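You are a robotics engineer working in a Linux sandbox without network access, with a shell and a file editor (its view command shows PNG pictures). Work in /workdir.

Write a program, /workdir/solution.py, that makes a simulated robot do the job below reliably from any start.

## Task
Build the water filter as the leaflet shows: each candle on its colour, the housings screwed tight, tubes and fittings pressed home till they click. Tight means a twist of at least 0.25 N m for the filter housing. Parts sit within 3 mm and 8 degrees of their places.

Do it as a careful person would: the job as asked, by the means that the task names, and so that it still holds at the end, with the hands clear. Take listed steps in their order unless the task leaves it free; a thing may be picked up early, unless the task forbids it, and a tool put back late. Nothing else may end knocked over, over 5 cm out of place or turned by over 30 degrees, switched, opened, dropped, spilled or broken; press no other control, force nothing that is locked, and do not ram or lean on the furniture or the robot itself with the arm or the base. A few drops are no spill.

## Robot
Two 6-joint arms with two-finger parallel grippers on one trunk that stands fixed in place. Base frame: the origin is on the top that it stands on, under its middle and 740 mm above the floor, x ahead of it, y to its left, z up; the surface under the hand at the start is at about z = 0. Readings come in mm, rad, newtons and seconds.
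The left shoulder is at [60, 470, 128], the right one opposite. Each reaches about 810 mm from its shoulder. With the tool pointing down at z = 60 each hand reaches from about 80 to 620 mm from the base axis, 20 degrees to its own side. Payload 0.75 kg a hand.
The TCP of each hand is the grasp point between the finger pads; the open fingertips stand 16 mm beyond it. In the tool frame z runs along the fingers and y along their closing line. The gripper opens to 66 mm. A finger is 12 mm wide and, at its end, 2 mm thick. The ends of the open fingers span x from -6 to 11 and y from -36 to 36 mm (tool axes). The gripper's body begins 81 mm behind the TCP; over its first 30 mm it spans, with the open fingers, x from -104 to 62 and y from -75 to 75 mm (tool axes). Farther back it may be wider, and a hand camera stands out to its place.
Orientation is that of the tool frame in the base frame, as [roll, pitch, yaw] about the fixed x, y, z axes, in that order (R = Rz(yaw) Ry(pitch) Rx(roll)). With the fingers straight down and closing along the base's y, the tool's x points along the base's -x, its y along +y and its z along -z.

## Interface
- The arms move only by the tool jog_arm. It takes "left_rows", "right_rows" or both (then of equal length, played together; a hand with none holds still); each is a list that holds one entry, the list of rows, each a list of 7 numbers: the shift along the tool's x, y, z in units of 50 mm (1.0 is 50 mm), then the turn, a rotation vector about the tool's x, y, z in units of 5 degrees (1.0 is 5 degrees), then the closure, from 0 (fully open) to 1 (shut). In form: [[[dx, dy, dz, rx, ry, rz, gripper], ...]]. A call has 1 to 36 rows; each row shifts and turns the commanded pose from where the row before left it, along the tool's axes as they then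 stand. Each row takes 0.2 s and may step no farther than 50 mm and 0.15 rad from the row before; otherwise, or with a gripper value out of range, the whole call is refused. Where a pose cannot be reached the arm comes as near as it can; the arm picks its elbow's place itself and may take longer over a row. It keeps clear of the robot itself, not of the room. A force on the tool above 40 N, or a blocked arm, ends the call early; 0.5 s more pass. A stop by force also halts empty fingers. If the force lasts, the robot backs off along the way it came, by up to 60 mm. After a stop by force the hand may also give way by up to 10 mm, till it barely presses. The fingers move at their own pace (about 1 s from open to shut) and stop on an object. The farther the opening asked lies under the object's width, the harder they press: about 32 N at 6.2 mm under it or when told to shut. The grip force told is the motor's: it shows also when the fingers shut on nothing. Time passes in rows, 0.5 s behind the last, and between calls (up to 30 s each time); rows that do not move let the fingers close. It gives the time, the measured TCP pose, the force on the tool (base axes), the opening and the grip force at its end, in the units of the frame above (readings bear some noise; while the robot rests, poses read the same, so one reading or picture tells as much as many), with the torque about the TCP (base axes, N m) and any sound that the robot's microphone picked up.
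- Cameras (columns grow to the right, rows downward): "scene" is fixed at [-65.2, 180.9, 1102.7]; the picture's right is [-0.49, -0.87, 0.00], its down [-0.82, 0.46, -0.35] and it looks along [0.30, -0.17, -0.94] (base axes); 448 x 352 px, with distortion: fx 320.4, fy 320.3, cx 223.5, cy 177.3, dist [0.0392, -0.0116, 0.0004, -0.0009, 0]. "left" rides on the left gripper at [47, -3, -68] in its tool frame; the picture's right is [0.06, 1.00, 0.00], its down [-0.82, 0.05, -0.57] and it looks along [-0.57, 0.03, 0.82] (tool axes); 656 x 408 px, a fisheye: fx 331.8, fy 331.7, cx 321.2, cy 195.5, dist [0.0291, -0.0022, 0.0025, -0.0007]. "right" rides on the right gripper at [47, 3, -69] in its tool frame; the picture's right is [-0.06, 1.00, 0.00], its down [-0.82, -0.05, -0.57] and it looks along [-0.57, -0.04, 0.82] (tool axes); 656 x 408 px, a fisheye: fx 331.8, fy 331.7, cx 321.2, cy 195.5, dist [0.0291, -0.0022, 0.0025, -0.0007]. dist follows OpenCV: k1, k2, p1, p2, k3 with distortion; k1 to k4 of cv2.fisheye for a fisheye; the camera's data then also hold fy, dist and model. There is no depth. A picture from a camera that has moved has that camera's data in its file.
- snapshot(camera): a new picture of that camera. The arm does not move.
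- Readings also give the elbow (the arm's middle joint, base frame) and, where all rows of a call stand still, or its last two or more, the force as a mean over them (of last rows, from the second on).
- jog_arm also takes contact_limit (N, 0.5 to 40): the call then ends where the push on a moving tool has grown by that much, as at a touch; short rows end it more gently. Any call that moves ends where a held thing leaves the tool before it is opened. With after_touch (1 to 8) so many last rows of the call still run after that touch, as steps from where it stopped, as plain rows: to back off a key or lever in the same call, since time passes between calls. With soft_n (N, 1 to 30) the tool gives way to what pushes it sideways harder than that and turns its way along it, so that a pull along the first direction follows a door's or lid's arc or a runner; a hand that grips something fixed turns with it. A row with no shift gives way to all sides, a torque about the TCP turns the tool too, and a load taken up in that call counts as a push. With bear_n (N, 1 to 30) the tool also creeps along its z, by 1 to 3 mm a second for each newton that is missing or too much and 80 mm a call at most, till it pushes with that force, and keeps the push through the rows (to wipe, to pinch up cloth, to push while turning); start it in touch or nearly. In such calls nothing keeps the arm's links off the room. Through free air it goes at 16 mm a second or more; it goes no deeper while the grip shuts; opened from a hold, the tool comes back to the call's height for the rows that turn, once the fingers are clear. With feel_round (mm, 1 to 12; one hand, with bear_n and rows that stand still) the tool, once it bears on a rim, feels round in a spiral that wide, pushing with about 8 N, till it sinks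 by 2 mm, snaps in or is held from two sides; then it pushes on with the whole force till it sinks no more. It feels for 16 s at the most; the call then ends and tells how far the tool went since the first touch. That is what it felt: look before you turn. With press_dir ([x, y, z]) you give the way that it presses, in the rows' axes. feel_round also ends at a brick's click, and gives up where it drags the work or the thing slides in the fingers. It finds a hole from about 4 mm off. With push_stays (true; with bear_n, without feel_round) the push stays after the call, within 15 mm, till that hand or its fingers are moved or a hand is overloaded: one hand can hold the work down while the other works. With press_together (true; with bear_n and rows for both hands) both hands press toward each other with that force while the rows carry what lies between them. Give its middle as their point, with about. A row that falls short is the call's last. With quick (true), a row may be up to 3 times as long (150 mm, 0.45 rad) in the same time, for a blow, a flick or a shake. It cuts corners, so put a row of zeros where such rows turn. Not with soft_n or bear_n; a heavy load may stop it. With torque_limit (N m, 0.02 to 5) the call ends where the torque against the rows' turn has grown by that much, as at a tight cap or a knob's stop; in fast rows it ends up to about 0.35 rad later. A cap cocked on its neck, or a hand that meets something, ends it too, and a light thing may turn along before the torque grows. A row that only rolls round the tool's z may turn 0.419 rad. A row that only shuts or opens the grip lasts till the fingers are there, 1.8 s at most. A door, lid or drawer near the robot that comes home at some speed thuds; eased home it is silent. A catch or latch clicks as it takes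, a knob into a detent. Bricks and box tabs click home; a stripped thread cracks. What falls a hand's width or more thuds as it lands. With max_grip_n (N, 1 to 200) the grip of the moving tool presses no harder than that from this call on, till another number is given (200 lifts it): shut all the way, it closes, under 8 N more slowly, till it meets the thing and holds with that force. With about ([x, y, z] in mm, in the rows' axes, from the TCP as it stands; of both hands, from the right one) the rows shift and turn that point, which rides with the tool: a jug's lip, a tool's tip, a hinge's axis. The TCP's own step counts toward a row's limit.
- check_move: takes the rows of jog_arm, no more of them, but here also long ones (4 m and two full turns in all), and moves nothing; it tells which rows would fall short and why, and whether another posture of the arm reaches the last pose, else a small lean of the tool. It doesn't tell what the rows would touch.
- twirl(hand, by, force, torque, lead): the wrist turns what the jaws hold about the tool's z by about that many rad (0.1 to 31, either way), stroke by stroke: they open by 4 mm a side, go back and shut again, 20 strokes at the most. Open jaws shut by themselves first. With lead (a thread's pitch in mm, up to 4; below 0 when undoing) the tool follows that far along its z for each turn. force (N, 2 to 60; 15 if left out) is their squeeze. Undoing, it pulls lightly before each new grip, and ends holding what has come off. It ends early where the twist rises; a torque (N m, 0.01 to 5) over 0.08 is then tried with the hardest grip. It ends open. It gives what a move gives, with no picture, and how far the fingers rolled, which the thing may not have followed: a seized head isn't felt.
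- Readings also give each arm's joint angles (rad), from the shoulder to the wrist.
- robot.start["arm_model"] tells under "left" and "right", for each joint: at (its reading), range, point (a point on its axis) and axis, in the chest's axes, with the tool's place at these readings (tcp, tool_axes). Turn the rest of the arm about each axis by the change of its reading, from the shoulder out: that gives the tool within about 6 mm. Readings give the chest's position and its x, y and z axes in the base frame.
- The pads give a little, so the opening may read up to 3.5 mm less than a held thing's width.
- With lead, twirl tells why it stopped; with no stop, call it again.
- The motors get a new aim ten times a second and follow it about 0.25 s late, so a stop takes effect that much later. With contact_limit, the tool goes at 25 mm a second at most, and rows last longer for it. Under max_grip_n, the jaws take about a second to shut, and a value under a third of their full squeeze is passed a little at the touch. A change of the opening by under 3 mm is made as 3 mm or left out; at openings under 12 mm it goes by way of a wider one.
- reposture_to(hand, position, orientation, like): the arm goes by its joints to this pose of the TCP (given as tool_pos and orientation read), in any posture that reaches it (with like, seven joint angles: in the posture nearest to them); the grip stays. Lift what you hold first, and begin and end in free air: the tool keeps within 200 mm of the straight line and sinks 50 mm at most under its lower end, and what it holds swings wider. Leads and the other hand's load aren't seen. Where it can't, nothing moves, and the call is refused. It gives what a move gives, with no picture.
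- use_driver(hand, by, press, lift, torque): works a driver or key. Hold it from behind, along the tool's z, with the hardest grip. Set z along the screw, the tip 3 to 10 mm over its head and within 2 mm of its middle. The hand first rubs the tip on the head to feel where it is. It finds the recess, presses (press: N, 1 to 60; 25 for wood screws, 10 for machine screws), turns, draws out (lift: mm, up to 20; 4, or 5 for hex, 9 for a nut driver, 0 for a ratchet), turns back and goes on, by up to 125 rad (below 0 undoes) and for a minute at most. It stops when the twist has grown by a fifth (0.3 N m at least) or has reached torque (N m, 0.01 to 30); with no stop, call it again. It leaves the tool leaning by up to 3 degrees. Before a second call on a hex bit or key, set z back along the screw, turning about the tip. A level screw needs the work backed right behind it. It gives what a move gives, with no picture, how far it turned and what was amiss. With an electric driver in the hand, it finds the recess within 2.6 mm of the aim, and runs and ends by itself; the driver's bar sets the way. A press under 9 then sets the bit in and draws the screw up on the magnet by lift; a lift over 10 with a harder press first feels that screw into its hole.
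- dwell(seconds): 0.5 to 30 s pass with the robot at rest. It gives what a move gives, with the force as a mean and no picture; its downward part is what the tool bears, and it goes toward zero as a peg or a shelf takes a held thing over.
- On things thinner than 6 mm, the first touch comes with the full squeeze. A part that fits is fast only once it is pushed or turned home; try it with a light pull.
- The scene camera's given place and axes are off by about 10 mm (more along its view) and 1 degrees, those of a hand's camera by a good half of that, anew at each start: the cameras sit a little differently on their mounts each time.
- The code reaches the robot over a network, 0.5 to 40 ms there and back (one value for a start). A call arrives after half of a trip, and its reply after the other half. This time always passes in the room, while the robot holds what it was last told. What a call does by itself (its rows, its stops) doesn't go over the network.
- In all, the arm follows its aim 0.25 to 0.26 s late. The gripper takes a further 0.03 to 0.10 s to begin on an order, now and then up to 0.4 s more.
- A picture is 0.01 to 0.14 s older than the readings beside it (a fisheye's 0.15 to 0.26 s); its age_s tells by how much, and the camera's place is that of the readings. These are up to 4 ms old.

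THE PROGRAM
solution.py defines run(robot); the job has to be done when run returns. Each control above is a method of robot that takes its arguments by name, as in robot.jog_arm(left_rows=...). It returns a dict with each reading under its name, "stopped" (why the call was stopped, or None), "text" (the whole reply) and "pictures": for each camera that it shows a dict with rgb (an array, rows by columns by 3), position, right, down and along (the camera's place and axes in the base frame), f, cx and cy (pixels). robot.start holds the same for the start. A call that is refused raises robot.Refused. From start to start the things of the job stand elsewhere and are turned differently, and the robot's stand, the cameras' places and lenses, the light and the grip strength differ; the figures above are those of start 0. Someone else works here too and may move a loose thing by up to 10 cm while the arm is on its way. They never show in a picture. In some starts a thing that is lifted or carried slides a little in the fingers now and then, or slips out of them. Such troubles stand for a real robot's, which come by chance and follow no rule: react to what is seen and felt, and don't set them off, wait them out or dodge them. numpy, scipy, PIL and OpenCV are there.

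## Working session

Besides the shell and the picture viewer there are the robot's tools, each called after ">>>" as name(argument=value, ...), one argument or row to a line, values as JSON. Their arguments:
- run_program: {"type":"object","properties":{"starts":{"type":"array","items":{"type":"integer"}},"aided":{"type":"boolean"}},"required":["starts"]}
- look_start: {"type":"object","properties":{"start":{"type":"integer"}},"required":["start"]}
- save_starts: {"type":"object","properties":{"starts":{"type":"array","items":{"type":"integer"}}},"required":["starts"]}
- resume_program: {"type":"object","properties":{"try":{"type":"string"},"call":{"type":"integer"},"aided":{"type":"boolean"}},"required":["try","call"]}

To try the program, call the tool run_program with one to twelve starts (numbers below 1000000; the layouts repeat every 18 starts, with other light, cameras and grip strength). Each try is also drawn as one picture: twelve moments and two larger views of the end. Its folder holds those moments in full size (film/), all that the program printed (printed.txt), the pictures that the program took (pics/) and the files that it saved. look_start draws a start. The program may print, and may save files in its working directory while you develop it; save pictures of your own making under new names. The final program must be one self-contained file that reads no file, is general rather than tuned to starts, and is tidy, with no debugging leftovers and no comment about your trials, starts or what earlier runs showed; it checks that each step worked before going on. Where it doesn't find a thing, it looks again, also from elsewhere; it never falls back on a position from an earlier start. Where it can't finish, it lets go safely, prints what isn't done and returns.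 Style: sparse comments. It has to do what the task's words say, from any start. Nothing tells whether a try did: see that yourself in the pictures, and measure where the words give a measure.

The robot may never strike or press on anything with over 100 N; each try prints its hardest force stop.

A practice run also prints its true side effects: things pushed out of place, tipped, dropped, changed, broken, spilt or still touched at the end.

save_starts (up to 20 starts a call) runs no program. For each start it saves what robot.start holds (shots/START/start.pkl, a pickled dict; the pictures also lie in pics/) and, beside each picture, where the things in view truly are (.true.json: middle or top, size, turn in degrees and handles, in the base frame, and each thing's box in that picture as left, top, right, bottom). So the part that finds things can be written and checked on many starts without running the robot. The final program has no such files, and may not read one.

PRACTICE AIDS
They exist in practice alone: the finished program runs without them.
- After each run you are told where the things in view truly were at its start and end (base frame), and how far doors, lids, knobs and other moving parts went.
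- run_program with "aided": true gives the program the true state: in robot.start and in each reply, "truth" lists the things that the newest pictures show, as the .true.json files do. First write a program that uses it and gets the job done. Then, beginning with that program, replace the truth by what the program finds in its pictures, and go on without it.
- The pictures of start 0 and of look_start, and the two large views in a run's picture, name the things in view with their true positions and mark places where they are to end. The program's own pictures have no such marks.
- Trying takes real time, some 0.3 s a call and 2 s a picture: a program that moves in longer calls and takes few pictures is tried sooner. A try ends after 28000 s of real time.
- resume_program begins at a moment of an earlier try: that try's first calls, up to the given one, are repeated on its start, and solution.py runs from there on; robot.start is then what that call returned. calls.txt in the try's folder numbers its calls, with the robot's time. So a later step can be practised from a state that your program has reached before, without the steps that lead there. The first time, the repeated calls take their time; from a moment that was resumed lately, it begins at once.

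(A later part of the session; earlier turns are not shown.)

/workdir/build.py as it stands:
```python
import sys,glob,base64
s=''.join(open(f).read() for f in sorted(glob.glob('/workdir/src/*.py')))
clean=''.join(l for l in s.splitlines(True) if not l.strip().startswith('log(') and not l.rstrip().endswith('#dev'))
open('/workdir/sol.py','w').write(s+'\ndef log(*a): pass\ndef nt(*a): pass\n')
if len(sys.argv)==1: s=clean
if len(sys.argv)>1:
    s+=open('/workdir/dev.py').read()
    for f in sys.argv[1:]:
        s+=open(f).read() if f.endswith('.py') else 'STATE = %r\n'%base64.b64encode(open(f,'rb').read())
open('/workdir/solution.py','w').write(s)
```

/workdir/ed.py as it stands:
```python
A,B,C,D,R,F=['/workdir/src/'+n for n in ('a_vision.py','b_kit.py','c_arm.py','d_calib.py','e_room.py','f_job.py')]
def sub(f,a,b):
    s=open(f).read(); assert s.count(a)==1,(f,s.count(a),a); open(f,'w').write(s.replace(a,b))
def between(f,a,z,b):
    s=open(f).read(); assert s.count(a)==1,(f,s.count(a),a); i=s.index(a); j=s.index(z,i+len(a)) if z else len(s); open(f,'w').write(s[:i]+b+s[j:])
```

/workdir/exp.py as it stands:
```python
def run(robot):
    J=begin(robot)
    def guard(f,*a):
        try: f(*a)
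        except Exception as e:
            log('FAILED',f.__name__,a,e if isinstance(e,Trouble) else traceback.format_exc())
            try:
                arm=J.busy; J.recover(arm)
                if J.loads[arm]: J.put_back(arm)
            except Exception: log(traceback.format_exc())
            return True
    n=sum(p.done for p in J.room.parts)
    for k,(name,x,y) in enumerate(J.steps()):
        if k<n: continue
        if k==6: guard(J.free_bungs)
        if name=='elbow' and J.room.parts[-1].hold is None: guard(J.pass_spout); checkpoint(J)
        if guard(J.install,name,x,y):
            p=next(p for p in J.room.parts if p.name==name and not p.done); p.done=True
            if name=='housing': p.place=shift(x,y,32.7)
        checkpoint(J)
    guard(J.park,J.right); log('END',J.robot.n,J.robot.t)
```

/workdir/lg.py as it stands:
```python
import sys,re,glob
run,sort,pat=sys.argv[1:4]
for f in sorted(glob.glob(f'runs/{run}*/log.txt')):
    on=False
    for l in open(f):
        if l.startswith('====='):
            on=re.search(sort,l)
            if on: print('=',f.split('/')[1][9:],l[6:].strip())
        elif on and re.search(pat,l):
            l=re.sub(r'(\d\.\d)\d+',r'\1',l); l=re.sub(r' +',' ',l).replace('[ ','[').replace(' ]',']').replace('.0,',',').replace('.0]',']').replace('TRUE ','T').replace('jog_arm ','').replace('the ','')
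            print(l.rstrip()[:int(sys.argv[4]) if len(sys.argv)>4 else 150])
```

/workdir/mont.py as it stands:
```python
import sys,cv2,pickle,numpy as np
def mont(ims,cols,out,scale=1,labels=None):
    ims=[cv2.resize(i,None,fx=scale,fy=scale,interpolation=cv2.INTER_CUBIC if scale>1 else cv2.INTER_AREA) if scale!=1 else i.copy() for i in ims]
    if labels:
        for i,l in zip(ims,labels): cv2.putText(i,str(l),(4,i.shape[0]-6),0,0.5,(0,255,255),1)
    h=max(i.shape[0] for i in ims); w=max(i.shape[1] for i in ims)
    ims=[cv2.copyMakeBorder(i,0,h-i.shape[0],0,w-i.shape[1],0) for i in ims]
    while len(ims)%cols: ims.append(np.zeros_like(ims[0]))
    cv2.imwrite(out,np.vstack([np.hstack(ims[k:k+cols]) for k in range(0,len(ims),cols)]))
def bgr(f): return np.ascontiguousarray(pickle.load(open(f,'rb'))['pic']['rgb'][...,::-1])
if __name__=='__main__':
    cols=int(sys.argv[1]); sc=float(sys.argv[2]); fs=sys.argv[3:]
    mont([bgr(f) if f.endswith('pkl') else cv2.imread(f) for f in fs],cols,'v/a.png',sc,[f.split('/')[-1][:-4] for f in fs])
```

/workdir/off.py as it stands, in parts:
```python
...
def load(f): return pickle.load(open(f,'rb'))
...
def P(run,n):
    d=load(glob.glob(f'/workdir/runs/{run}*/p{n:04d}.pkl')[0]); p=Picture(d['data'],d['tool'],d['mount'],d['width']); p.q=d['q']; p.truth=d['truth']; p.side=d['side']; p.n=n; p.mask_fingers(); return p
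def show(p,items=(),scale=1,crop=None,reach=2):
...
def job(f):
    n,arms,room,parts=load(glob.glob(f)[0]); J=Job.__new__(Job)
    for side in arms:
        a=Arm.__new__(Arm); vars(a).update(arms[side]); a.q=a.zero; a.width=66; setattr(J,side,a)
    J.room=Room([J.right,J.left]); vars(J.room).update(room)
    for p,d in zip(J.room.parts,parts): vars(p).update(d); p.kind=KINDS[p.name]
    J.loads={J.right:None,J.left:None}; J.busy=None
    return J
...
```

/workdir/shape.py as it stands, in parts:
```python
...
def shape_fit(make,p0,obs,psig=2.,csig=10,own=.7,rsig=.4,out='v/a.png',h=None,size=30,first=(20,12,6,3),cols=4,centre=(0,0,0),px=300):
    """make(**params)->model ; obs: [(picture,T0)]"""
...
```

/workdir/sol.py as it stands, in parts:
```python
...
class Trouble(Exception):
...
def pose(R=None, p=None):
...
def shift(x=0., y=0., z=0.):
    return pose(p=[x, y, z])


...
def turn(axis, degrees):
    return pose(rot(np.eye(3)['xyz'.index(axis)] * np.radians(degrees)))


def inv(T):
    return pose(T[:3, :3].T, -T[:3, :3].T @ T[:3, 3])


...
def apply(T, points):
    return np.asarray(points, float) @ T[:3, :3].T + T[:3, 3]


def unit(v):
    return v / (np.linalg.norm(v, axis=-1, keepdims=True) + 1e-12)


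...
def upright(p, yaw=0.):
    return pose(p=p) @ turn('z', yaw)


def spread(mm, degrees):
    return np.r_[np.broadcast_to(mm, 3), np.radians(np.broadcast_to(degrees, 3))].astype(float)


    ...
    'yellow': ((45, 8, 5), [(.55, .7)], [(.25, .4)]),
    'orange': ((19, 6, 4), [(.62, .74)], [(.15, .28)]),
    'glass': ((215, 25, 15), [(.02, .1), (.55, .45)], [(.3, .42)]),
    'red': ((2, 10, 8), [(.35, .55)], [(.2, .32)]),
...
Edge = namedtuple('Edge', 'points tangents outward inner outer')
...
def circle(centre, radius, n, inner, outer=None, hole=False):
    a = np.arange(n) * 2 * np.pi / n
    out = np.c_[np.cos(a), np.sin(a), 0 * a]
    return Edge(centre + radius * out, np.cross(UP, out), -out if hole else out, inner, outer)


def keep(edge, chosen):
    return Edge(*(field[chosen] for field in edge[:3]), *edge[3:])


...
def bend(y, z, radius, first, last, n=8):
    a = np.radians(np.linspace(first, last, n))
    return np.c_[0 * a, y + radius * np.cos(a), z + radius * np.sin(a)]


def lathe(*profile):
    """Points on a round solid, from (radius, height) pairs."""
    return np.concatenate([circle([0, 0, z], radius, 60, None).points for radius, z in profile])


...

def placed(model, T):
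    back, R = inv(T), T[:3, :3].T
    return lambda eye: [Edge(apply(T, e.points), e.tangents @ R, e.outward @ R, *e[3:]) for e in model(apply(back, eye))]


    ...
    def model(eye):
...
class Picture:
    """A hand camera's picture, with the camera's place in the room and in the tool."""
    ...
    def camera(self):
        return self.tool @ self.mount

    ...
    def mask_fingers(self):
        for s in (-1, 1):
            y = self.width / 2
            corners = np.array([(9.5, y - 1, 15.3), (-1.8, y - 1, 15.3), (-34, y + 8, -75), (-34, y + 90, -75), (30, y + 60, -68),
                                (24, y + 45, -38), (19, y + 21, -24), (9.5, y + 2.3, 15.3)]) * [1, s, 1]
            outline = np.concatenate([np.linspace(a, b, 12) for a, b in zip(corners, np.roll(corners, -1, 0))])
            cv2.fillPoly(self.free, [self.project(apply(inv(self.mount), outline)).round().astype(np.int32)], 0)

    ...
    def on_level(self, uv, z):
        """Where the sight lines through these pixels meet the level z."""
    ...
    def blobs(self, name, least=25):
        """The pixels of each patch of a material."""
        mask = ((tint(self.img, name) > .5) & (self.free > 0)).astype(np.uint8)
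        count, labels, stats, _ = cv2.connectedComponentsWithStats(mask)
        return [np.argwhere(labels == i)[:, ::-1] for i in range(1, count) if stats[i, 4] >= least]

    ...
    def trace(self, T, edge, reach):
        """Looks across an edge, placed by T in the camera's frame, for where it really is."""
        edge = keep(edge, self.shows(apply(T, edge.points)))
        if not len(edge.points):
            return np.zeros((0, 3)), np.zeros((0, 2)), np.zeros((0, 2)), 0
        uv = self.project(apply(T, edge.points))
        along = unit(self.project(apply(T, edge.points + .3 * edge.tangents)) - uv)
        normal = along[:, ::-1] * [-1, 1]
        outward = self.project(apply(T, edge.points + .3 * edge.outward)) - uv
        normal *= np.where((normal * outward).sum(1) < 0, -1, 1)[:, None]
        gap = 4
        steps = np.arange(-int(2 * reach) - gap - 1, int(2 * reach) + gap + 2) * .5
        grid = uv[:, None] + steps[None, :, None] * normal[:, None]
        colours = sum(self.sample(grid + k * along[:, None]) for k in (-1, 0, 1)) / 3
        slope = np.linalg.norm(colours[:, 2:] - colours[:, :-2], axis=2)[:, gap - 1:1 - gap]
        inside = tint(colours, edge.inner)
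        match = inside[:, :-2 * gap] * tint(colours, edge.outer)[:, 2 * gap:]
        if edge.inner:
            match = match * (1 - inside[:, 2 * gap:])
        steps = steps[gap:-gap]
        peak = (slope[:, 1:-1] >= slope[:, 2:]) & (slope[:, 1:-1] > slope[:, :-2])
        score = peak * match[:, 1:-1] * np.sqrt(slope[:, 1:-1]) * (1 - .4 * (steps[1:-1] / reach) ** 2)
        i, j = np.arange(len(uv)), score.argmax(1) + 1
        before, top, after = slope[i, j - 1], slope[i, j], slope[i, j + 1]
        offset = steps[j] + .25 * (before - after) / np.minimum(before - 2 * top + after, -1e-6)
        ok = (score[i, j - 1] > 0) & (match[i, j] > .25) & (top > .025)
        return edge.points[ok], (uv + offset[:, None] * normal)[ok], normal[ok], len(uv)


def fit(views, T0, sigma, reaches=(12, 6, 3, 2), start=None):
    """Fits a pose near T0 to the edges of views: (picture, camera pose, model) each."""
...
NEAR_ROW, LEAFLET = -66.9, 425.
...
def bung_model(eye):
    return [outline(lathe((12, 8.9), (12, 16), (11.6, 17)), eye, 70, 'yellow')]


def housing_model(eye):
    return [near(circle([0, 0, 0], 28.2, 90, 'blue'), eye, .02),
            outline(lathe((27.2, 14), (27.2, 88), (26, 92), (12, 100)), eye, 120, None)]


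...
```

View /workdir/v/a.png

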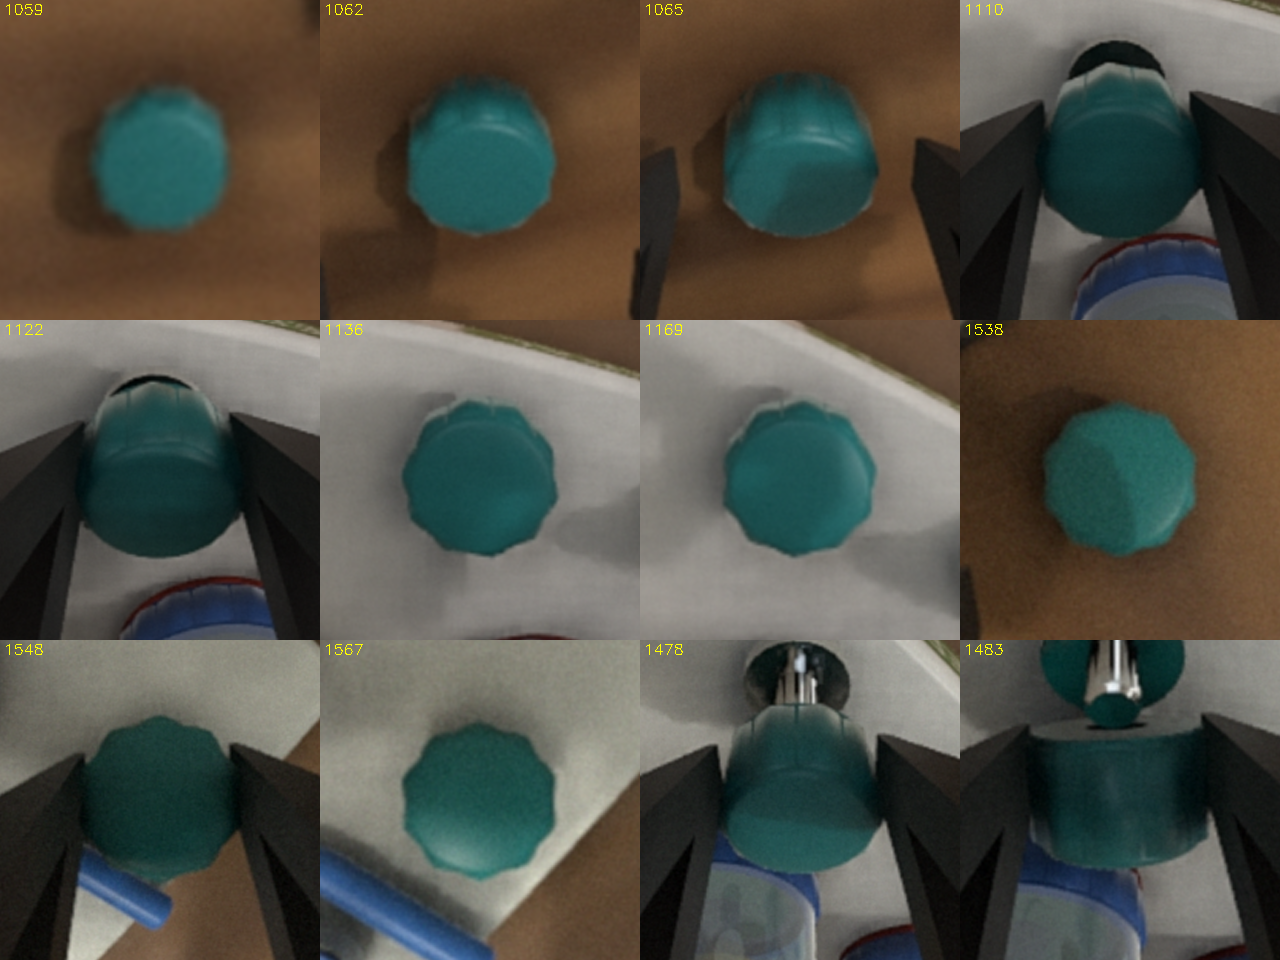

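```bash
cd /workdir
ls shots/0 shots/0/pics; head -c 700 shots/0/pics/*scene*.true.json; cat > t12.py <<'E'
from off import *
seen={}
for f in sorted(glob.glob('runs/02[45]_start*/p00[2-5]*.pkl'))[:400]:
    for t in load(f)['truth'] or []:
        seen.setdefault(t['name'],[]).append((f,t))
for k,v in seen.items(): print(k,len(v),v[0][1])
E
python3 t12.py
```

```text
shots/0:
pics
start.pkl

shots/0/pics:
000_left.json
000_left.png
000_left.true.json
000_right.json
000_right.png
000_right.true.json
000_scene.json
000_scene.png
000_scene.true.json
{"time_s": 0.0, "things": [{"name": "sealing ring", "centre": [234.0, -460.0, 18.0], "size": [56.0, 56.0, 4.0], "yaw": -86.0, "tilt": 0, "foot_top_z": [16.0, 20.0], "box": [326, 125, 341, 139]}, {"name": "sediment candle", "centre": [420.0, -96.0, 38.0], "size": [37.0, 37.0, 75.0], "yaw": -89.0, "tilt": 0, "foot_top_z": [0.0, 75.0], "box": [220, 123, 231, 141]}, {"name": "candle bung", "centre": [254.0, -550.0, 14.0], "size": [24.0, 24.0, 17.0], "yaw": -95.0, "tilt": 0, "foot_top_z": [5.0, 22.0], "box": [346, 114, 353, 121]}, {"name": "sealing ring", "centre": [322.0, -454.0, 18.0], "size": [56.0, 56.0, 4.0], "yaw": -86.0, "tilt": 0, "foot_top_z": [16.0, 20.0], "box": [311, 108, 327, 121]}, sealing ring 701 {'name': 'sealing ring', 'centre': [234.0, -460.0, 18.0], 'size': [56.0, 56.0, 4.0], 'yaw': -86.0, 'tilt': 0, 'foot_top_z': [16.0, 20.0]}
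sediment candle 234 {'name': 'sediment candle', 'centre': [420.0, -96.0, 38.0], 'size': [37.0, 37.0, 75.0], 'yaw': -89.0, 'tilt': 0, 'foot_top_z': [0.0, 75.0]}
candle bung 698 {'name': 'candle bung', 'centre': [254.0, -550.0, 14.0], 'size': [24.0, 24.0, 17.0], 'yaw': -95.0, 'tilt': 0, 'foot_top_z': [5.0, 22.0]}
carbon candle 233 {'name': 'carbon candle', 'centre': [335.0, 37.0, 38.0], 'size': [37.0, 37.0, 75.0], 'yaw': -95.0, 'tilt': 0, 'foot_top_z': [0.0, 75.0]}
mineral candle 234 {'name': 'mineral candle', 'centre': [388.0, -42.0, 38.0], 'size': [37.0, 37.0, 75.0], 'yaw': -81.0, 'tilt': 0, 'foot_top_z': [0.0, 75.0]}
filter housing 702 {'name': 'filter housing', 'centre': [407.0, -197.0, 50.0], 'size': [57.0, 57.0, 100.0], 'yaw': -83.0, 'tilt': 0, 'foot_top_z': [0.0, 100.0]}
link tube 468 {'name': 'link tube', 'centre': [216.0, 143.0, 32.0], 'size': [62.0, 10.0, 54.0], 'yaw': -93.0, 'tilt': 0, 'foot_top_z': [5.0, 60.0]}
inlet elbow 223 {'name': 'inlet elbow', 'centre': [358.0, 118.0, 25.0], 'size': [30.0, 16.0, 41.0], 'yaw': -93.0, 'tilt': 3, 'foot_top_z': [4.0, 47.0]}
pressure gauge 230 {'name': 'pressure gauge', 'centre': [324.0, 162.0, 26.0], 'size': [40.0, 40.0, 42.0], 'yaw': -93.0, 'tilt': 0, 'foot_top_z': [5.0, 47.0]}
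filter spout 17 {'name': 'filter spout', 'centre': [478.0, 184.0, 87.0], 'size': [78.0, 17.0, 166.0], 'yaw': 105.0, 'tilt': 2, 'foot_top_z': [2.0, 171.0]}
flow knob 4 {'name': 'flow knob', 'centre': [411.0, -552.0, 10.0], 'size': [28.0, 27.0, 19.0], 'yaw': -102.0, 'tilt': 0, 'foot_top_z': [0.0, 19.0]}
```

```bash
cd /workdir && cat > idx.py <<'E'
from off import *
import os
IDX=load('idx.pkl') if os.path.exists('idx.pkl') else {}
if __name__=='__main__':
    for f in sorted(glob.glob('runs/02[4-9]_start*/p[0-9]*.pkl')+glob.glob('runs/03*_start*/p[0-9]*.pkl')):
        k=(f.split('/')[1],int(f[-8:-4]))
        if k not in IDX:
            d=load(f); IDX[k]=dict(cam=d['tool']@d['mount'],tool=d['tool'],width=d['width'],truth=d['truth'] or [],side=d['side'])
    pickle.dump(IDX,open('idx.pkl','wb')); print(len(IDX))
def views(name,maxd=250,cond=lambda t:True):
    out=[]
    for k,v in IDX.items():
        for t in v['truth']:
            if name in t['name'] and cond(t):
                c=apply(inv(v['cam']),t['centre']); d=np.linalg.norm(c)
                if d<maxd and c[2]>0 and abs(c[0]/c[2])<1.2 and -.62<c[1]/c[2]<.3: out.append((k,t,d))
    return out
def PP(k):
    d=load(f'/workdir/runs/{k[0]}/p{k[1]:04d}.pkl'); p=Picture(d['data'],d['tool'],d['mount'],d['width']); p.q=d['q']; p.truth=d['truth']; p.side=d['side']; p.n='%s/%d'%(k[0][9:],k[1]); p.mask_fingers(); return p
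E
python3 idx.py; cat > t12.py <<'E'
from idx import *
# views of the spout's collar
J={s:job(sorted(glob.glob(f'runs/025_start{s}/s0*.pkl'))[0]) for s in (21,23,24,26,27,28)}
c=[]
for k,v in IDX.items():
    if not k[0].startswith('025'): continue
    T=J[int(k[0][9:])].room.parts[-1].T; q=apply(inv(v['cam']),apply(T,[0,0,30])); d=np.linalg.norm(q)
    el=np.degrees(np.arcsin((v['cam'][2,3]-34)/d))
    if q[2]>0 and abs(q[0]/q[2])<1.2 and -.6<q[1]/q[2]<-.15: c.append((d,el,k,T))
c.sort(key=lambda x:x[0]); ims=[]
for d,el,k,T in c[:16:2]:
    p=PP(k); h=int(45*330/d); ims.append(show(p,[],160/h,(apply(T,[0,0,35]),h))); print(k,d,el)
for n,uv,h in ((882,(80,160),50),(879,(135,75),35),(885,(45,205),50),(926,(378,15),40)): ims.append(show(P('025_start28',n),[],160/h,(uv,h)))
mont(ims,4,'v/a.png')
E
python3 t12.py; python3 lg.py 025_start24 spout . | head -40
```

```text
1733
('025_start26', 908) 91.02245818689804 31.78019747132387
('025_start23', 848) 131.3203619254637 31.066261648204996
('025_start24', 860) 139.36399216223904 53.18182683072329
('025_start24', 838) 139.9119523825238 53.67081958804493
('025_start27', 1192) 141.70155566809987 57.87032448248088
('025_start21', 1248) 142.20499788182212 41.48250471553449
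('025_start27', 1213) 145.44347103616508 32.15955409264803
('025_start27', 1201) 149.23948173089937 57.7579022039432
= 24 pass spout 777
 plan ('left', -90, -90, 14, 0, (3.7, 0), 0.4, 4.0)
 track 780 [3.6 0.6 -0.0 0.0 -0.2 3.9] 48 78
 track 783 [-0.8 -2.9 -0.1 0.1 -0.0 -2.7] 45 82
 at [-0.1 1.1 -0.0 0.0 -0.6 0]
 width 8.0 33.3
 hand 791 [0.3 -1.0 0.2 1.4 0.3 -0.8] 23 57
 head [0.2 0.2 -0.8 0.0 0.0 -0.] 81 118
 over 799 [-0.2 -2.8 19.6 -0.4 0.5 0]
 in [0.4 -0.9 14.9 -0.4 -0.2 0.4] [7.6 -12. 4.2]
 #801 t=1036 ['left tool went since first touch: [0.3, -2.1, -2.9]']
 felt [-0.4 -9.7 11.9 -3.3 -0.1 -0.9] [-0.4 0.8 12.7]
 hand 803 [0. 0. 0. 0. 0. 0.] 0 57
 seen [-0.4 -9.8 11.9 -3.3 -0.1 -0.9] T[277, 3] z[48, 215] tilt 3 yaw 119.0
 hand 807 [1.0 0.9 -0.1 -0.4 4.4 0.9] 7 55
 head [0.1 0.7 -0.6 -0. 0. 0] 53 121
 over 815 [1.1 -3.2 21.8 -0.5 0.1 -0.1]
 in [2.7 1.7 11.6 0.1 -0.0 0.3] [7.8 -13.3 3.5]
 hand 818 [0.8 0.6 -0.1 -0.3 3.1 0.6] 4 54
 seen [2.7 1.7 11.6 0.1 -0.0 0.3] T[277, 7] z[47, 214] tilt 2 yaw 122.0
 head [-0.1 0.3 0.3 -0.0 -0.0 -0] 281 363
 AFTER spout 824 [0.5 -0.9 0.7 4.4 -0.2 2.5] 26 73 snap
 plan ('right', -90, -90, -7, 0, (3.7, 0), 4.7, 0.7)
 track 828 [-1.7 -23.4 -0.0 0.0 0.0 0.9] 29 91
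FAILED pass_spout () spout is not where it was
STATE 831
= 24 spout right 868 1112.8
 head [1.7 -0.6 0.5 0.0 -0.1 0] 282 437
 tamp 10 [-0.4 1.0 4.3 -0.2 -0.1 -0.2] [-0.2 -0.4 1.9]
 tamp 17 [-1.7 2.6 12.0 -1.5 -0. -0.3] [-0.6 0. 1.9]
 tamp 24 [-2.9 4.4 23.1 -3.5 0.2 -0.2] [0.4 -2.2 2.9]
 tamp 30 [-2.8 7.0 35.9 -4.8 0.7 -0.4] [1.1 -1.4 2.2]
 tamp 34 [-3.7 8.3 48.9 -6.4 1.4 -0.5] [1.1 -1.4 3.9]
 tamp 36 [-5.3 7.7 64.5 -7.2 1.3 -0.3] [0.7 -0.4 4.5]
 head [1.5 -0.3 0.0 0.0 -0.2 0] 256 393
 AFTER spout 888 [2.6 -0.5 -1.0 -0.5 -0.7 -0.6] 20 89
 TROUBLE 888 spout is not in its place
 not seen 893 [308.2 -317.5]
 not seen 896 [228.2 -317.5]
 not seen 899 [388.2 -317.5]/workdir/t12.py:8: RuntimeWarning: invalid value encountered in arcsin
  el=np.degrees(np.arcsin((v['cam'][2,3]-34)/d))
```

View /workdir/v/a.png

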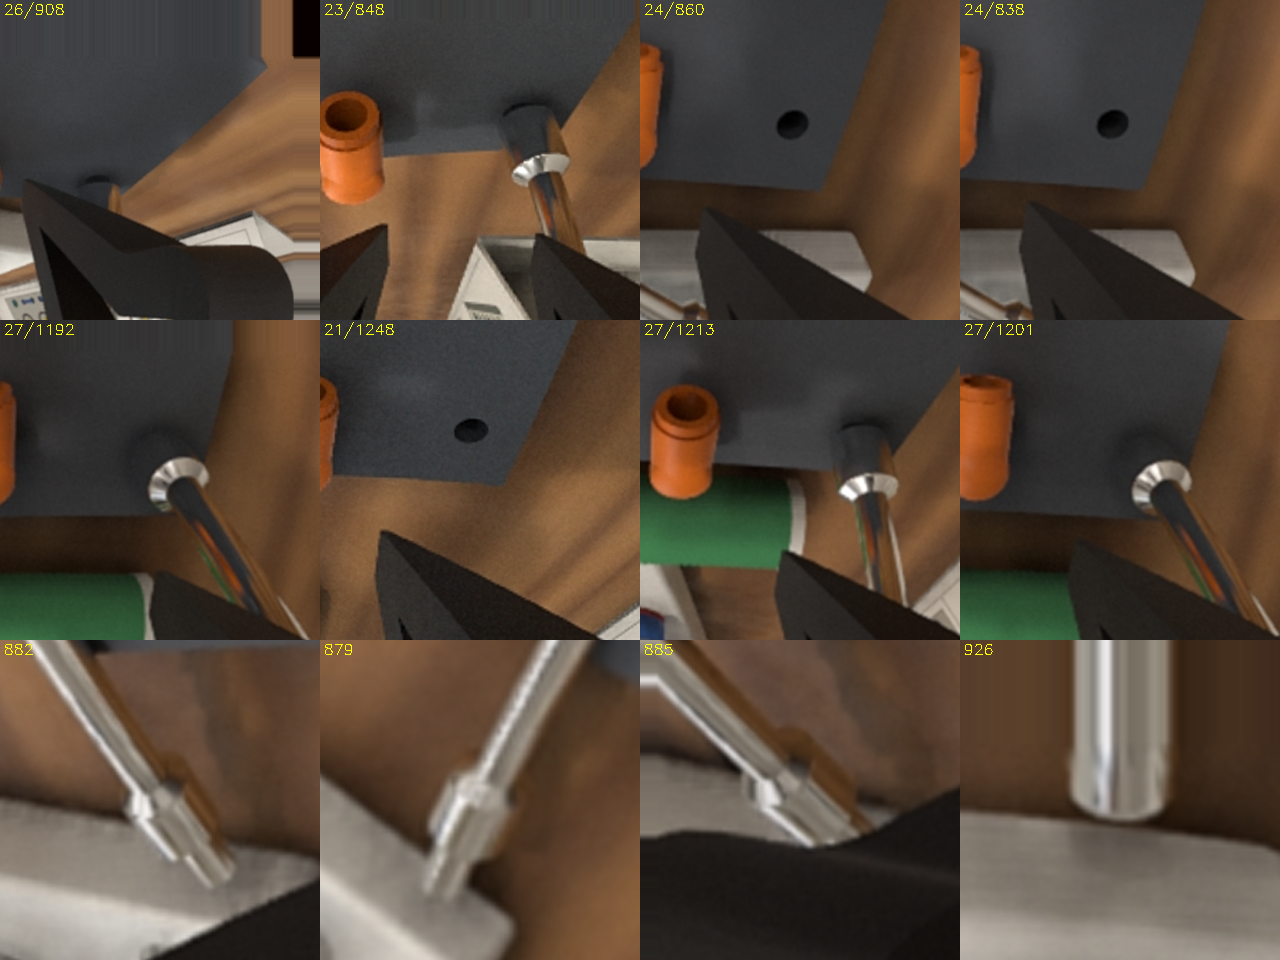

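```bash
cd /workdir && cat > moved.py <<'E'
from idx import *
import sys
for run in sorted({k[0] for k in IDX if k[0].startswith(sys.argv[1])}):
    known={}
    for k in sorted(k for k in IDX if k[0]==run):
        by={}
        for t in IDX[k]['truth']: by.setdefault(t['name'],[]).append(t)
        for name,ts in by.items():
            full={'sealing ring':3,'candle bung':3,'filter housing':3,'link tube':2}.get(name,1)
            if len(ts)!=full: continue
            for i,t in enumerate(ts):
                o=known.get((name,i))
                if o:
                    d=np.linalg.norm(np.subtract(t['centre'],o[1]['centre'])[:2])
                    if d>12 and (abs(t['centre'][2]-o[1]['centre'][2])<4 and t['centre'][2]<100 or t['tilt']>30): print(run[4:],name,i,o[0],'->',k[1],o[1]['centre'],t['centre'],'d %.0f'%d,'yaw',o[1]['yaw'],t['yaw'],'tilt',t['tilt'])
                known[name,i]=(k[1],t)
E
python3 moved.py 02 | sed 's/\.0//g' | head -70; grep -h "left the tool" runs/025*/log.txt | cut -c1-120; python3 lg.py 025_start27 tube '^ (plan|track|at|width|TROUBLE)|#'
```

```text
start21 candle bung 0 313 -> 321 [110, -594, 14] [208, -591, 14] d 98 yaw -88 -88 tilt 0
start21 candle bung 1 313 -> 321 [168, -592, 14] [266, -588, 14] d 98 yaw -88 -87 tilt 0
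start21 candle bung 2 313 -> 321 [226, -590, 14] [324, -586, 14] d 98 yaw -88 -89 tilt 0
start21 candle bung 1 552 -> 564 [262, -591, 90] [161, -596, 90] d 101 yaw -72 -71 tilt 5
start21 carbon candle 0 552 -> 564 [262, -591, 51] [160, -596, 51] d 102 yaw -109 -107 tilt 0
start21 link tube 0 881 -> 889 [202, -253, 75] [203, -272, 35] d 19 yaw -90 -82 tilt 90
start24 candle bung 0 280 -> 287 [191, -537, 14] [209, -534, 14] d 18 yaw -84 -84 tilt 0
start24 candle bung 1 280 -> 287 [249, -531, 14] [267, -528, 14] d 18 yaw -84 -84 tilt 0
start24 candle bung 2 280 -> 287 [306, -525, 14] [326, -523, 14] d 20 yaw -84 -85 tilt 0
start26 candle bung 0 436 -> 444 [166, -582, 14] [223, -566, 14] d 59 yaw -73 -73 tilt 0
start26 inlet elbow 0 896 -> 902 [261, 86, 25] [271, 54, 25] d 34 yaw -70 -74 tilt 5
start27 mineral candle 0 318 -> 327 [391, -33, 38] [370, 36, 19] d 72 yaw -78 83 tilt 90
start27 filter spout 0 1144 -> 1237 [407, 139, 87] [435, 120, 86] d 34 yaw 84 59 tilt 4
start27 sealing ring 0 1513 -> 1525 [314, -258, 32] [306, -267, 32] d 12 yaw -75 -76 tilt 0
start28 candle bung 0 319 -> 330 [176, -562, 14] [294, -558, 14] d 118 yaw -88 -88 tilt 0
start28 candle bung 1 319 -> 330 [234, -560, 14] [352, -556, 14] d 118 yaw -88 -88 tilt 0
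start28 candle bung 2 319 -> 330 [292, -558, 14] [411, -554, 14] d 119 yaw -88 -88 tilt 0
start28 filter spout 0 804 -> 882 [477, 184, 87] [267, 84, 14] d 233 yaw 105 -171 tilt 84
   #1106 t=1538 jog_arm stopped in row 5 (left hand): the held thing left the tool ['the left tool went since the first 
   #322 t=326 jog_arm stopped in row 5 (right hand): the held thing left the tool []
   #871 t=1131 jog_arm stopped in row 4 (left hand): the held thing left the tool ['the left tool went since the first t
= 27 tube right 1032 1351.7
 plan ('right', 90, 90, 20, -10, (3.7, 0), 5.2, 2.3)
 track 1038 [-4.4 -15.9 -0.0 0. -0.0 -9.7] 28 59
 track 1041 [-2.5 -0.4 -0.0 -0. -0.1 -5] 32 84
 at [-1.3 -0.4 -0.5 -0.0 -0.0 0.1]
 width 0.0 25.8
 TROUBLE 1047 tube is not in fingers T[263, 149] z[5, 60] tilt 0 yaw -97.0
 plan ('right', 90, 90, 30, -10, (3.7, 0), 3.1, 4.7)
 track 1055 [-1.6 0.0 0.2 -0.0 0.0 0.9] 57 78
 track 1058 [-0.2 -0.4 -0. 0.0 0.0 -0.] 54 83
 at [-0.5 0.5 0. 0.3 -0.3 0]
 width 8.0 32.9
 #1082 t=1405 ['heard: snap']
= 27 tube right 1089 1411.7
 plan ('right', 90, 90, 20, -10, (3.7, 0), 7.2, 1.8)
 track 1095 [-0.4 -2.5 0.1 0.0 0.0 -0.2] 57 78
 track 1098 [-0.1 -0.2 -0.1 -0.0 -0.0 -0] 47 81
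 at [2.8 2.0 5.8 0.1 -0.2 -0.2]
 TROUBLE 1103 hand does not get to tube T[214, 153] z[5, 60] tilt 0 yaw -97.0
 plan ('right', 90, 90, 20, -10, (3.7, 0), 8.2, 1.8)
 track 1111 [-1.1 -7.5 -0. 0.0 0.0 0] 42 62
 track 1114 [-0.3 -0.3 -0.2 -0.0 0.0 0.2] 45 84
 at [-0.0 -0.2 -0.3 0.7 -0.0 -0]
 width 8.0 33.1
 #1127 t=1455 ['heard: snap']
```

```bash
cd /workdir && cp -r src src_025 && cat > e1.py <<'E'
from ed import *
between(A,"def lathe(*profile):","def placed(model, T):",'''def lathe(*profile, n=60):
    """Points on a round solid, from (radius, height) pairs."""
    return np.concatenate([circle([0, 0, z], radius, n, None).points for radius, z in profile])


def pipe(path, radius):
    """The convex pieces of a round bar that runs along a path in the y-z plane."""
    legs = unit(np.diff(path, axis=0))
    cuts = [apply(pose(np.c_[[1, 0, 0], np.cross(along, [1, 0, 0]), along], p), lathe((radius, 0), n=36))
            for p, along in zip(path, unit(np.r_[legs[:1], legs] + np.r_[legs, legs[-1:]]))]
    return [np.r_[a, b] for a, b in zip(cuts, cuts[1:])]


def outline(solids, eye, step, inner, outer=None):
    """The outline of a body made of convex solids, with a point every so many mm."""
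    sight = np.concatenate(solids).mean(0) - eye
    right = unit(np.cross(sight, np.eye(3)[np.abs(sight).argmin()]))
    frame = np.c_[right, np.cross(unit(sight), right)] * (sight @ sight)
    hulls, pieces = [], []

    def flatten(points):
        return (points - eye) @ frame / ((points - eye) @ sight)[:, None]

    for points in solids:
        flat = flatten(points)
        hull = cv2.convexHull(flat.astype(np.float32), returnPoints=False)[:, 0]
        hull = np.r_[hull, hull[0]]
        sides = np.diff(flat[hull], axis=0)
        run = np.r_[0, np.linalg.norm(sides, axis=1).cumsum()]
        share, k = np.modf(np.interp(np.arange(step / 2, run[-1], step), run, np.arange(len(run))))
        a, b = points[hull[k.astype(int)]], points[hull[k.astype(int) + 1]]
        spots = a + share[:, None] * (b - a)
        out = unit(np.cross(b - a, spots - eye))
        pieces.append((spots, unit(b - a), out * np.sign((out * (spots - points.mean(0))).sum(1))[:, None]))
        hulls.append((flat[hull[:-1]], unit(sides[:, ::-1] * [-1, 1])))
    edge = Edge(*map(np.concatenate, zip(*pieces)), inner, outer)
    flat = flatten(edge.points)
    depth = np.max([(flat @ inward.T - (corners * inward).sum(1)).min(1) for corners, inward in hulls], 0)
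    return keep(edge, depth < .03)


def above(model, level):
    return lambda eye: [keep(edge, edge.points[:, 2] > level) for edge in model(eye)]


''')
sub(B,"outline(lathe((12, 8.9), (12, 16), (11.6, 17)), eye, 70, 'yellow')","outline([lathe((12, 8.9), (12, 16), (11.6, 17))], eye, 1.1, 'yellow')")
sub(B,"outline(lathe((27.2, 14), (27.2, 88), (26, 92), (12, 100)), eye, 120, None)","outline([lathe((27.2, 14), (27.2, 88), (26, 92), (12, 100))], eye, 2, None)")
E
PYTHONPATH=. python3 e1.py; python3 build.py exp.py; cat >> idx.py <<'E'
def true_T(t,c,tiltx=0):
    return upright(t['centre'],t['yaw']+90)@turn('x',tiltx)@pose(p=-np.array(c,float))
E
cat > t12.py <<'E'
from idx import *
from shape import *
vs=[v for v in views('elbow',190,lambda t:t['tilt']<8 and t['centre'][2]<56) if IDX[v[0]]['width']>25]
print(len(vs)); vs=vs[::max(1,len(vs)//12)][:12]
obs=[(PP(k),true_T(t,(0,7,20.5),-t['tilt'])) for k,t,d in vs]
def make(r,z0,z1,rt,zb,rb,l1,l2,r2,rm):
    B=shift(z=zb)@turn('x',-90)
    S=[lathe((r,z0),(r,z1),(rt,41)),apply(B,lathe((rb,0),(rb,l1),(r2,l2)))]
    mouth=placed(lambda eye:[circle([0,0,l2],rm,30*int(unit(eye-[0,0,l2])[2]>.3),None,hole=True)],B)
    return lambda eye:[outline(S,eye,.7,'orange')]+mouth(eye)
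ims=shape_fit(make,dict(r=8,z0=21.6,z1=39,rt=6.1,zb=33,rb=7.5,l1=19.5,l2=22,r2=6.8,rm=4.8),obs,centre=(0,7,30),size=24,first=(14,8,6,3),own=1.5)
mont(ims,4,'v/a.png')
E
time python3 t12.py
```

```text
59
{'r': 8.11, 'z0': 21.54, 'z1': 38.54, 'rt': 6.19, 'zb': 33.5, 'rb': 8.14, 'l1': 18.21, 'l2': 22.48, 'r2': 7.04, 'rm': 4.65} mad 0.07
21/849 [ 3.15  6.53 -1.2   1.09  0.82 -0.04] 18 141
21/1055 [ 9.13 -5.73 -3.6   1.62  0.97 -0.39] 116 152
23/219 [ 2.21  0.75 -2.57  1.1   0.79 -0.07] 16 82
23/821 [ 2.23  1.13 -2.55  1.25  0.79  0.32] 106 155
23/845 [ 3.53  3.66 -1.71  0.96  0.8   0.01] 111 144
24/750 [ 1.08 -0.13 -1.54  0.52  0.81 -0.04] 102 154
24/852 [-0.   -0.46 -1.99  1.17  0.72 -0.11] 118 152
26/779 [ 5.92 -1.12 -3.4   1.25  0.88 -0.35] 65 139
26/896 [ 5.77 -0.26 -0.8   1.09  0.85  0.11] 127 152
27/277 [ 7.31 -2.58 -3.13  1.21  0.78  0.05] 26 98
27/1098 [ 4.24  2.13 -0.41  1.07  0.81 -0.04] 7 122
27/1189 [ 6.03  1.54 -2.59  1.09  0.86 -0.04] 2 127
real	0m46.603s
user	0m42.285s
sys	0m0.305s
```

View /workdir/v/a.png

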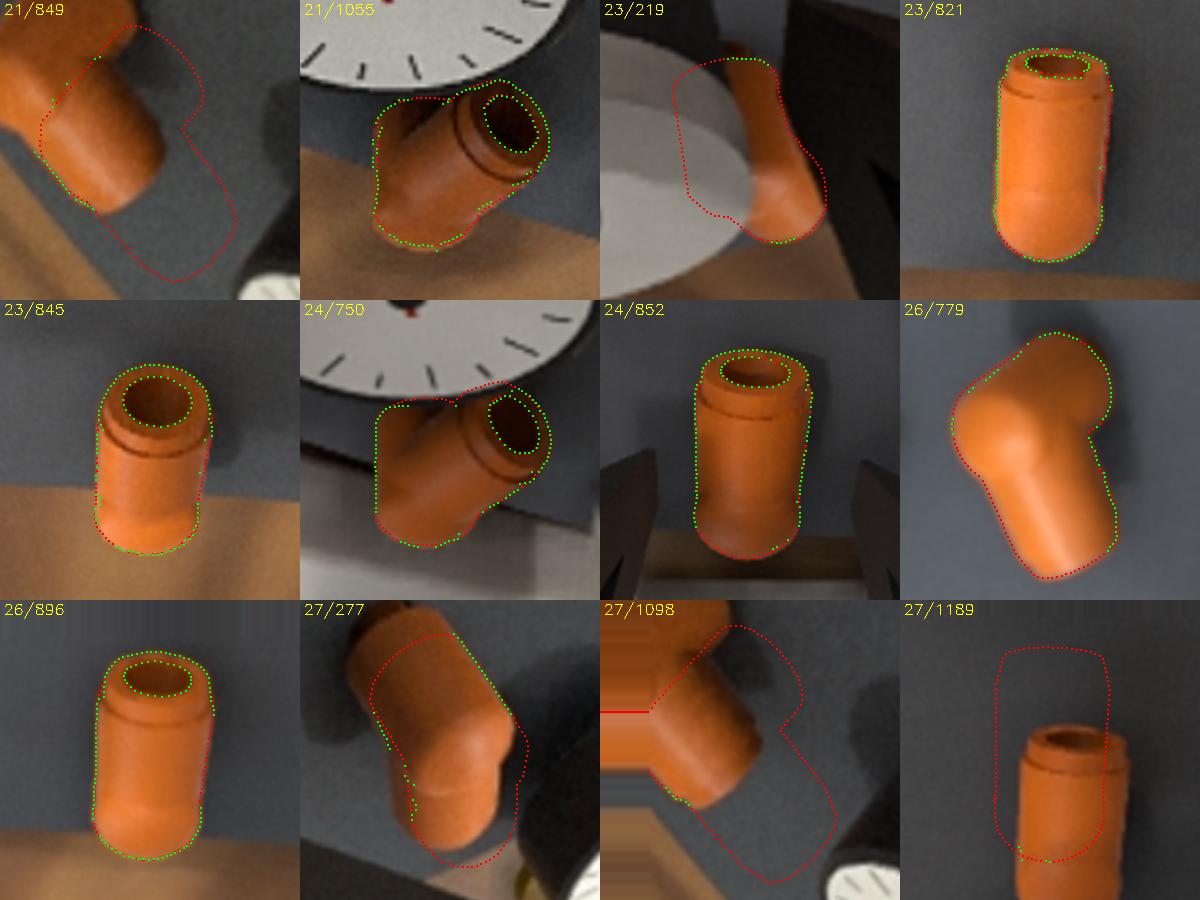

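```bash
cd /workdir && cat > e1.py <<'E'
from ed import *
sub(A,"match = match * (1 - inside[:, 2 * gap:])","match = match * (1 - .7 * inside[:, 2 * gap:])")
sub(A,"(match[i, j] > .25) & (top > .025)","(match[i, j] > .2) & (top * np.minimum(1.5 * match[i, j], 1) ** 2 > .025)")
sub(A,"    'orange': ((19, 6, 4), [(.62, .74)], [(.15, .28)]),\n","    'orange': ((20, 7, 4), [(.62, .74)], [(.15, .28)]),\n    'amber': ((20, 11, 5), [(.4, .6)], [(.12, .22)]),\n")
E
PYTHONPATH=. python3 e1.py; python3 build.py exp.py; cat >> idx.py <<'E'
TN={'cream candle':'sediment','black candle':'carbon','green candle':'mineral'}
_F={}
def frame(run):
    "my frame <- true frame"
    if run not in _F:
        J=job(sorted(glob.glob(f'runs/{run}/s0*.pkl'))[0]); ts=[t for k,v in IDX.items() if k[0]==run and k[1]<61 for t in v['truth']]; a=[];b=[]
        for p in J.room.parts:
            c=[t['centre'][:2] for t in ts if TN.get(p.name,p.name) in t['name']]
            if p.T is not None and c and p.sort not in('elbow','spout'):
                c=min(c,key=lambda c:np.linalg.norm(c-p.T[:2,3]))
                if np.linalg.norm(c-p.T[:2,3])<25: a.append(c); b.append(p.T[:2,3])
        a=np.c_[a,np.zeros(len(a))]; x=least_squares(lambda x:(apply(upright([*x[:2],0],x[2]),a)[:,:2]-b).ravel(),[0,0,0],loss='soft_l1').x
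        _F[run]=upright([*x[:2],0],x[2])
    return _F[run]
E
cat > t12.py <<'E'
from idx import *
from shape import *
vs=[v for v in views('tube',170,lambda t:t['tilt']<3)]
held=[v for v in vs if v[1]['centre'][2]>75]; free=[v for v in vs if v[1]['centre'][2]<40]
print(len(held),len(free)); vs=held[::3][:4]+free[::len(free)//4][:4]
obs=[(PP(k),frame(k[0])@true_T(t,(0,0,27.2))) for k,t,d in vs]
for (p,T),v in zip(obs,vs):
    if v[1]['centre'][2]<40: p.screens=[(*T[:2,3],60,0,24)]
def make(r,R,zt,z0):
    S=pipe(np.r_[[[0,25,z0]],bend(25-R,zt-R,R,0,90,5),bend(R-25,zt-R,R,90,180,5),[[0,-25,z0]]],r)
    return lambda eye:[outline(S,eye,1,'blue')]
ims=shape_fit(make,dict(r=4.76,R=10,zt=48,z0=0),obs,centre=(0,0,30),size=45,first=(14,8,6,3),own=1,px=400)
mont(ims,4,'v/a.png')
E
time python3 t12.py
```

```text
10 42
{'r': 4.75, 'R': 10.36, 'zt': 47.85, 'z0': -0.84} mad 0.11
23/687 [ 1.97  2.62 -1.07  0.38 -1.58  0.29] 85 93
24/660 [ 0.91  1.51 -0.81  0.34 -1.09 -0.17] 84 113
26/789 [ 3.21  1.51 -0.49  0.69 -2.11  0.27] 70 107
28/785 [ 0.13 -0.05 -2.24 -0.04  0.4   0.3 ] 88 115
21/846 [ 0.41 -1.12 -0.4   0.36 -0.45 -0.08] 120 123
23/732 [-0.02  4.1   2.34  0.13 -0.11  0.37] 127 127
26/721 [ 0.3  -0.97  0.82  0.34  0.44 -0.22] 124 150
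27/1058 [ 0.02  0.43 -0.07  0.13 -0.26 -0.34] 83 88
real	0m42.816s
user	0m40.247s
sys	0m0.193s
```

View /workdir/v/a.png

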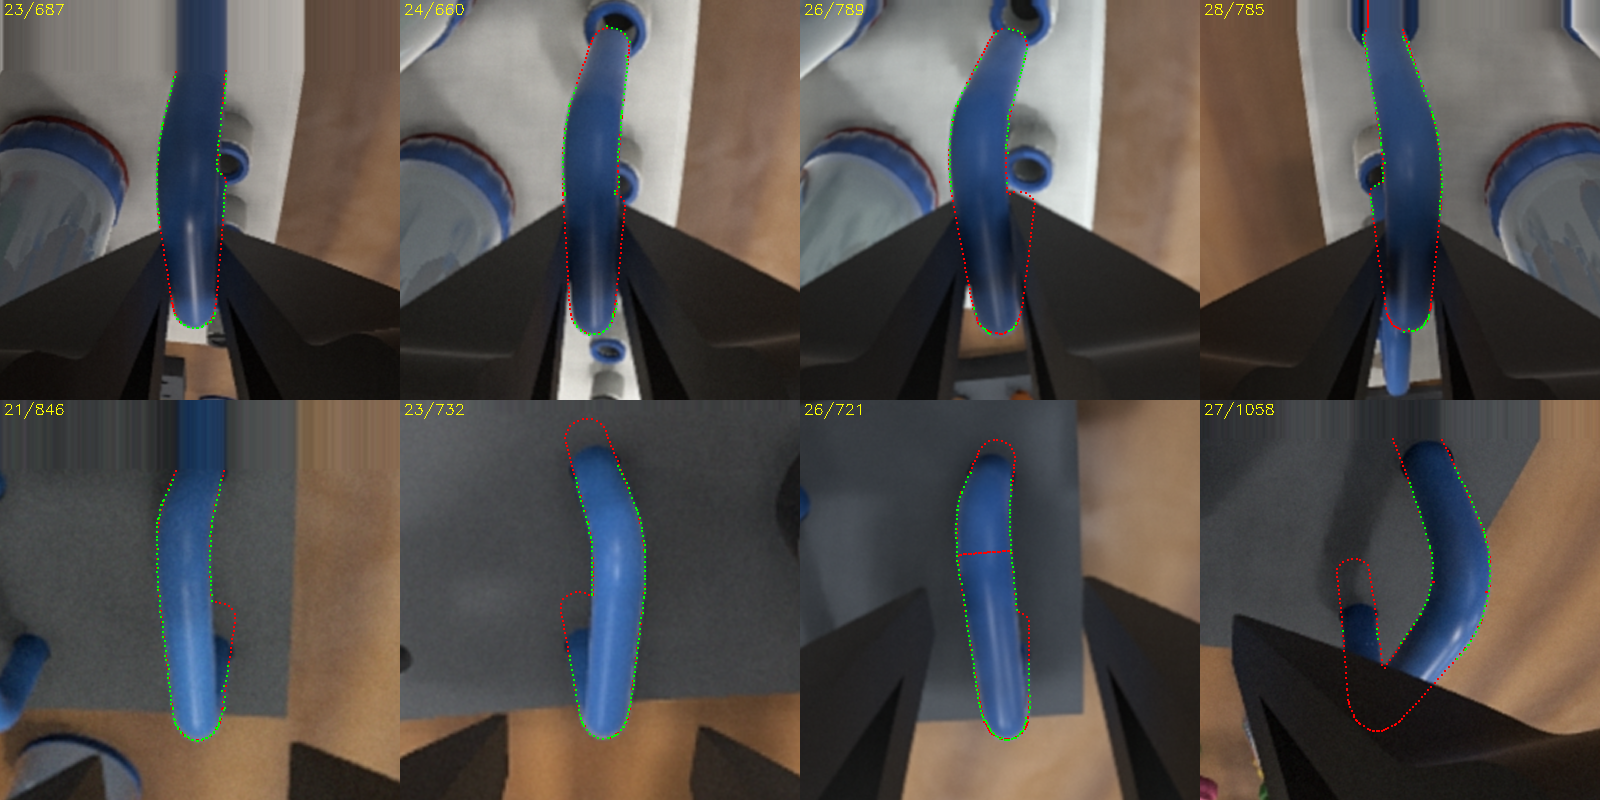

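```bash
cd /workdir && cat > e1.py <<'E'
from ed import *
sub(A,"flat = flatten(edge.points)\n","flat = flatten(edge.points + .1 * edge.outward)\n")
E
PYTHONPATH=. python3 e1.py; python3 build.py exp.py; cat > t12.py <<'E'
from idx import *
from shape import *
obs=[]
for run,n,z in (('025_start24',1062,0),('025_start24',1065,0),('025_start23',1169,36),('025_start21',1538,0),('025_start21',1541,0),('025_start21',1567,37),('025_start28',1234,0),('025_start28',1256,37)):
    p=PP((run,n)); b=max(p.blobs('teal',20),key=len); T=upright(p.on_level(b.mean(0),z+15)-[0,0,15])
    m=lambda eye:[outline([np.r_[lathe((14,0),(14,16),n=10),lathe((11,19))]],eye,1,'teal')]
    f=max((fit([(p,p.camera,m)],T@turn('z',y),spread((5,5,.5),(.3,.3,10))) for y in (0,12,24)),key=lambda f:f.hits); obs.append((p,f.T))
def make(r,z1,rt,r0):
    S=[np.r_[lathe((r0,0),(r,z1),n=10),lathe((rt,19))]]
    return lambda eye:[outline(S,eye,.8,'teal')]
ims=shape_fit(make,dict(r=14,z1=16,rt=11,r0=14),obs,centre=(0,0,12),size=22,first=(3,),own=1,px=300)
mont(ims,4,'v/a.png')
E
cat > t13.py <<'E'
from idx import *
from shape import *
ims=[]
for run,n in (('025_start21',1548),('025_start23',1110),('025_start27',1478),('025_start28',1241),('025_start24',660),('025_start28',752),('025_start28',10),('025_start21',10),('025_start21',13),('025_start24',13)):
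    p=PP((run,n)); J=job(sorted(f for f in glob.glob(f'runs/{run}/s[0-9]*.pkl') if int(f[-8:-4])<max(n,62))[-1])
    f=fit([(p,p.camera,head_model)],J.room.head,spread((3,3,1),(.15,.15,.5)),(14,8,5,3,2))
    c=apply(f.T,[NEAR_ROW,-120,35]); h=int(28*330/np.linalg.norm(c-p.camera[:3,3]))
    ims.append(show(p,[(f.T,np.r_[circle([NEAR_ROW,-120,46.3],3,12,None).points,circle([NEAR_ROW,-120,34],11,24,None).points])],150/h,(c,h)))
mont(ims,5,'v/b.png')
E
python3 t13.py & time python3 t12.py; wait
```

```text
{'r': 14.01, 'z1': 10.25, 'rt': 6.29, 'r0': 13.4} mad 0.04
24/1062 [ 0.48 -0.23  5.08 -0.17 -0.42  0.27] 79 105
24/1065 [ 0.9  -0.16  4.02 -0.07 -0.43  0.03] 35 105
23/1169 [-0.08  0.02  5.79 -0.13 -0.58  0.33] 104 104
21/1538 [ 0.01 -0.05  5.02 -0.08 -0.42  0.17] 104 104
21/1541 [ 0.09  0.02  5.3  -0.08 -0.4   0.17] 87 102
21/1567 [ 0.05  0.04  5.27 -0.05 -0.4   0.19] 103 103
28/1234 [ 0.3   0.06  4.93 -0.02 -0.29  0.22] 74 101
28/1256 [ 0.21 -0.11  5.95 -0.06 -0.34  0.09] 103 103
real	0m20.111s
user	0m19.021s
sys	0m0.365s
```

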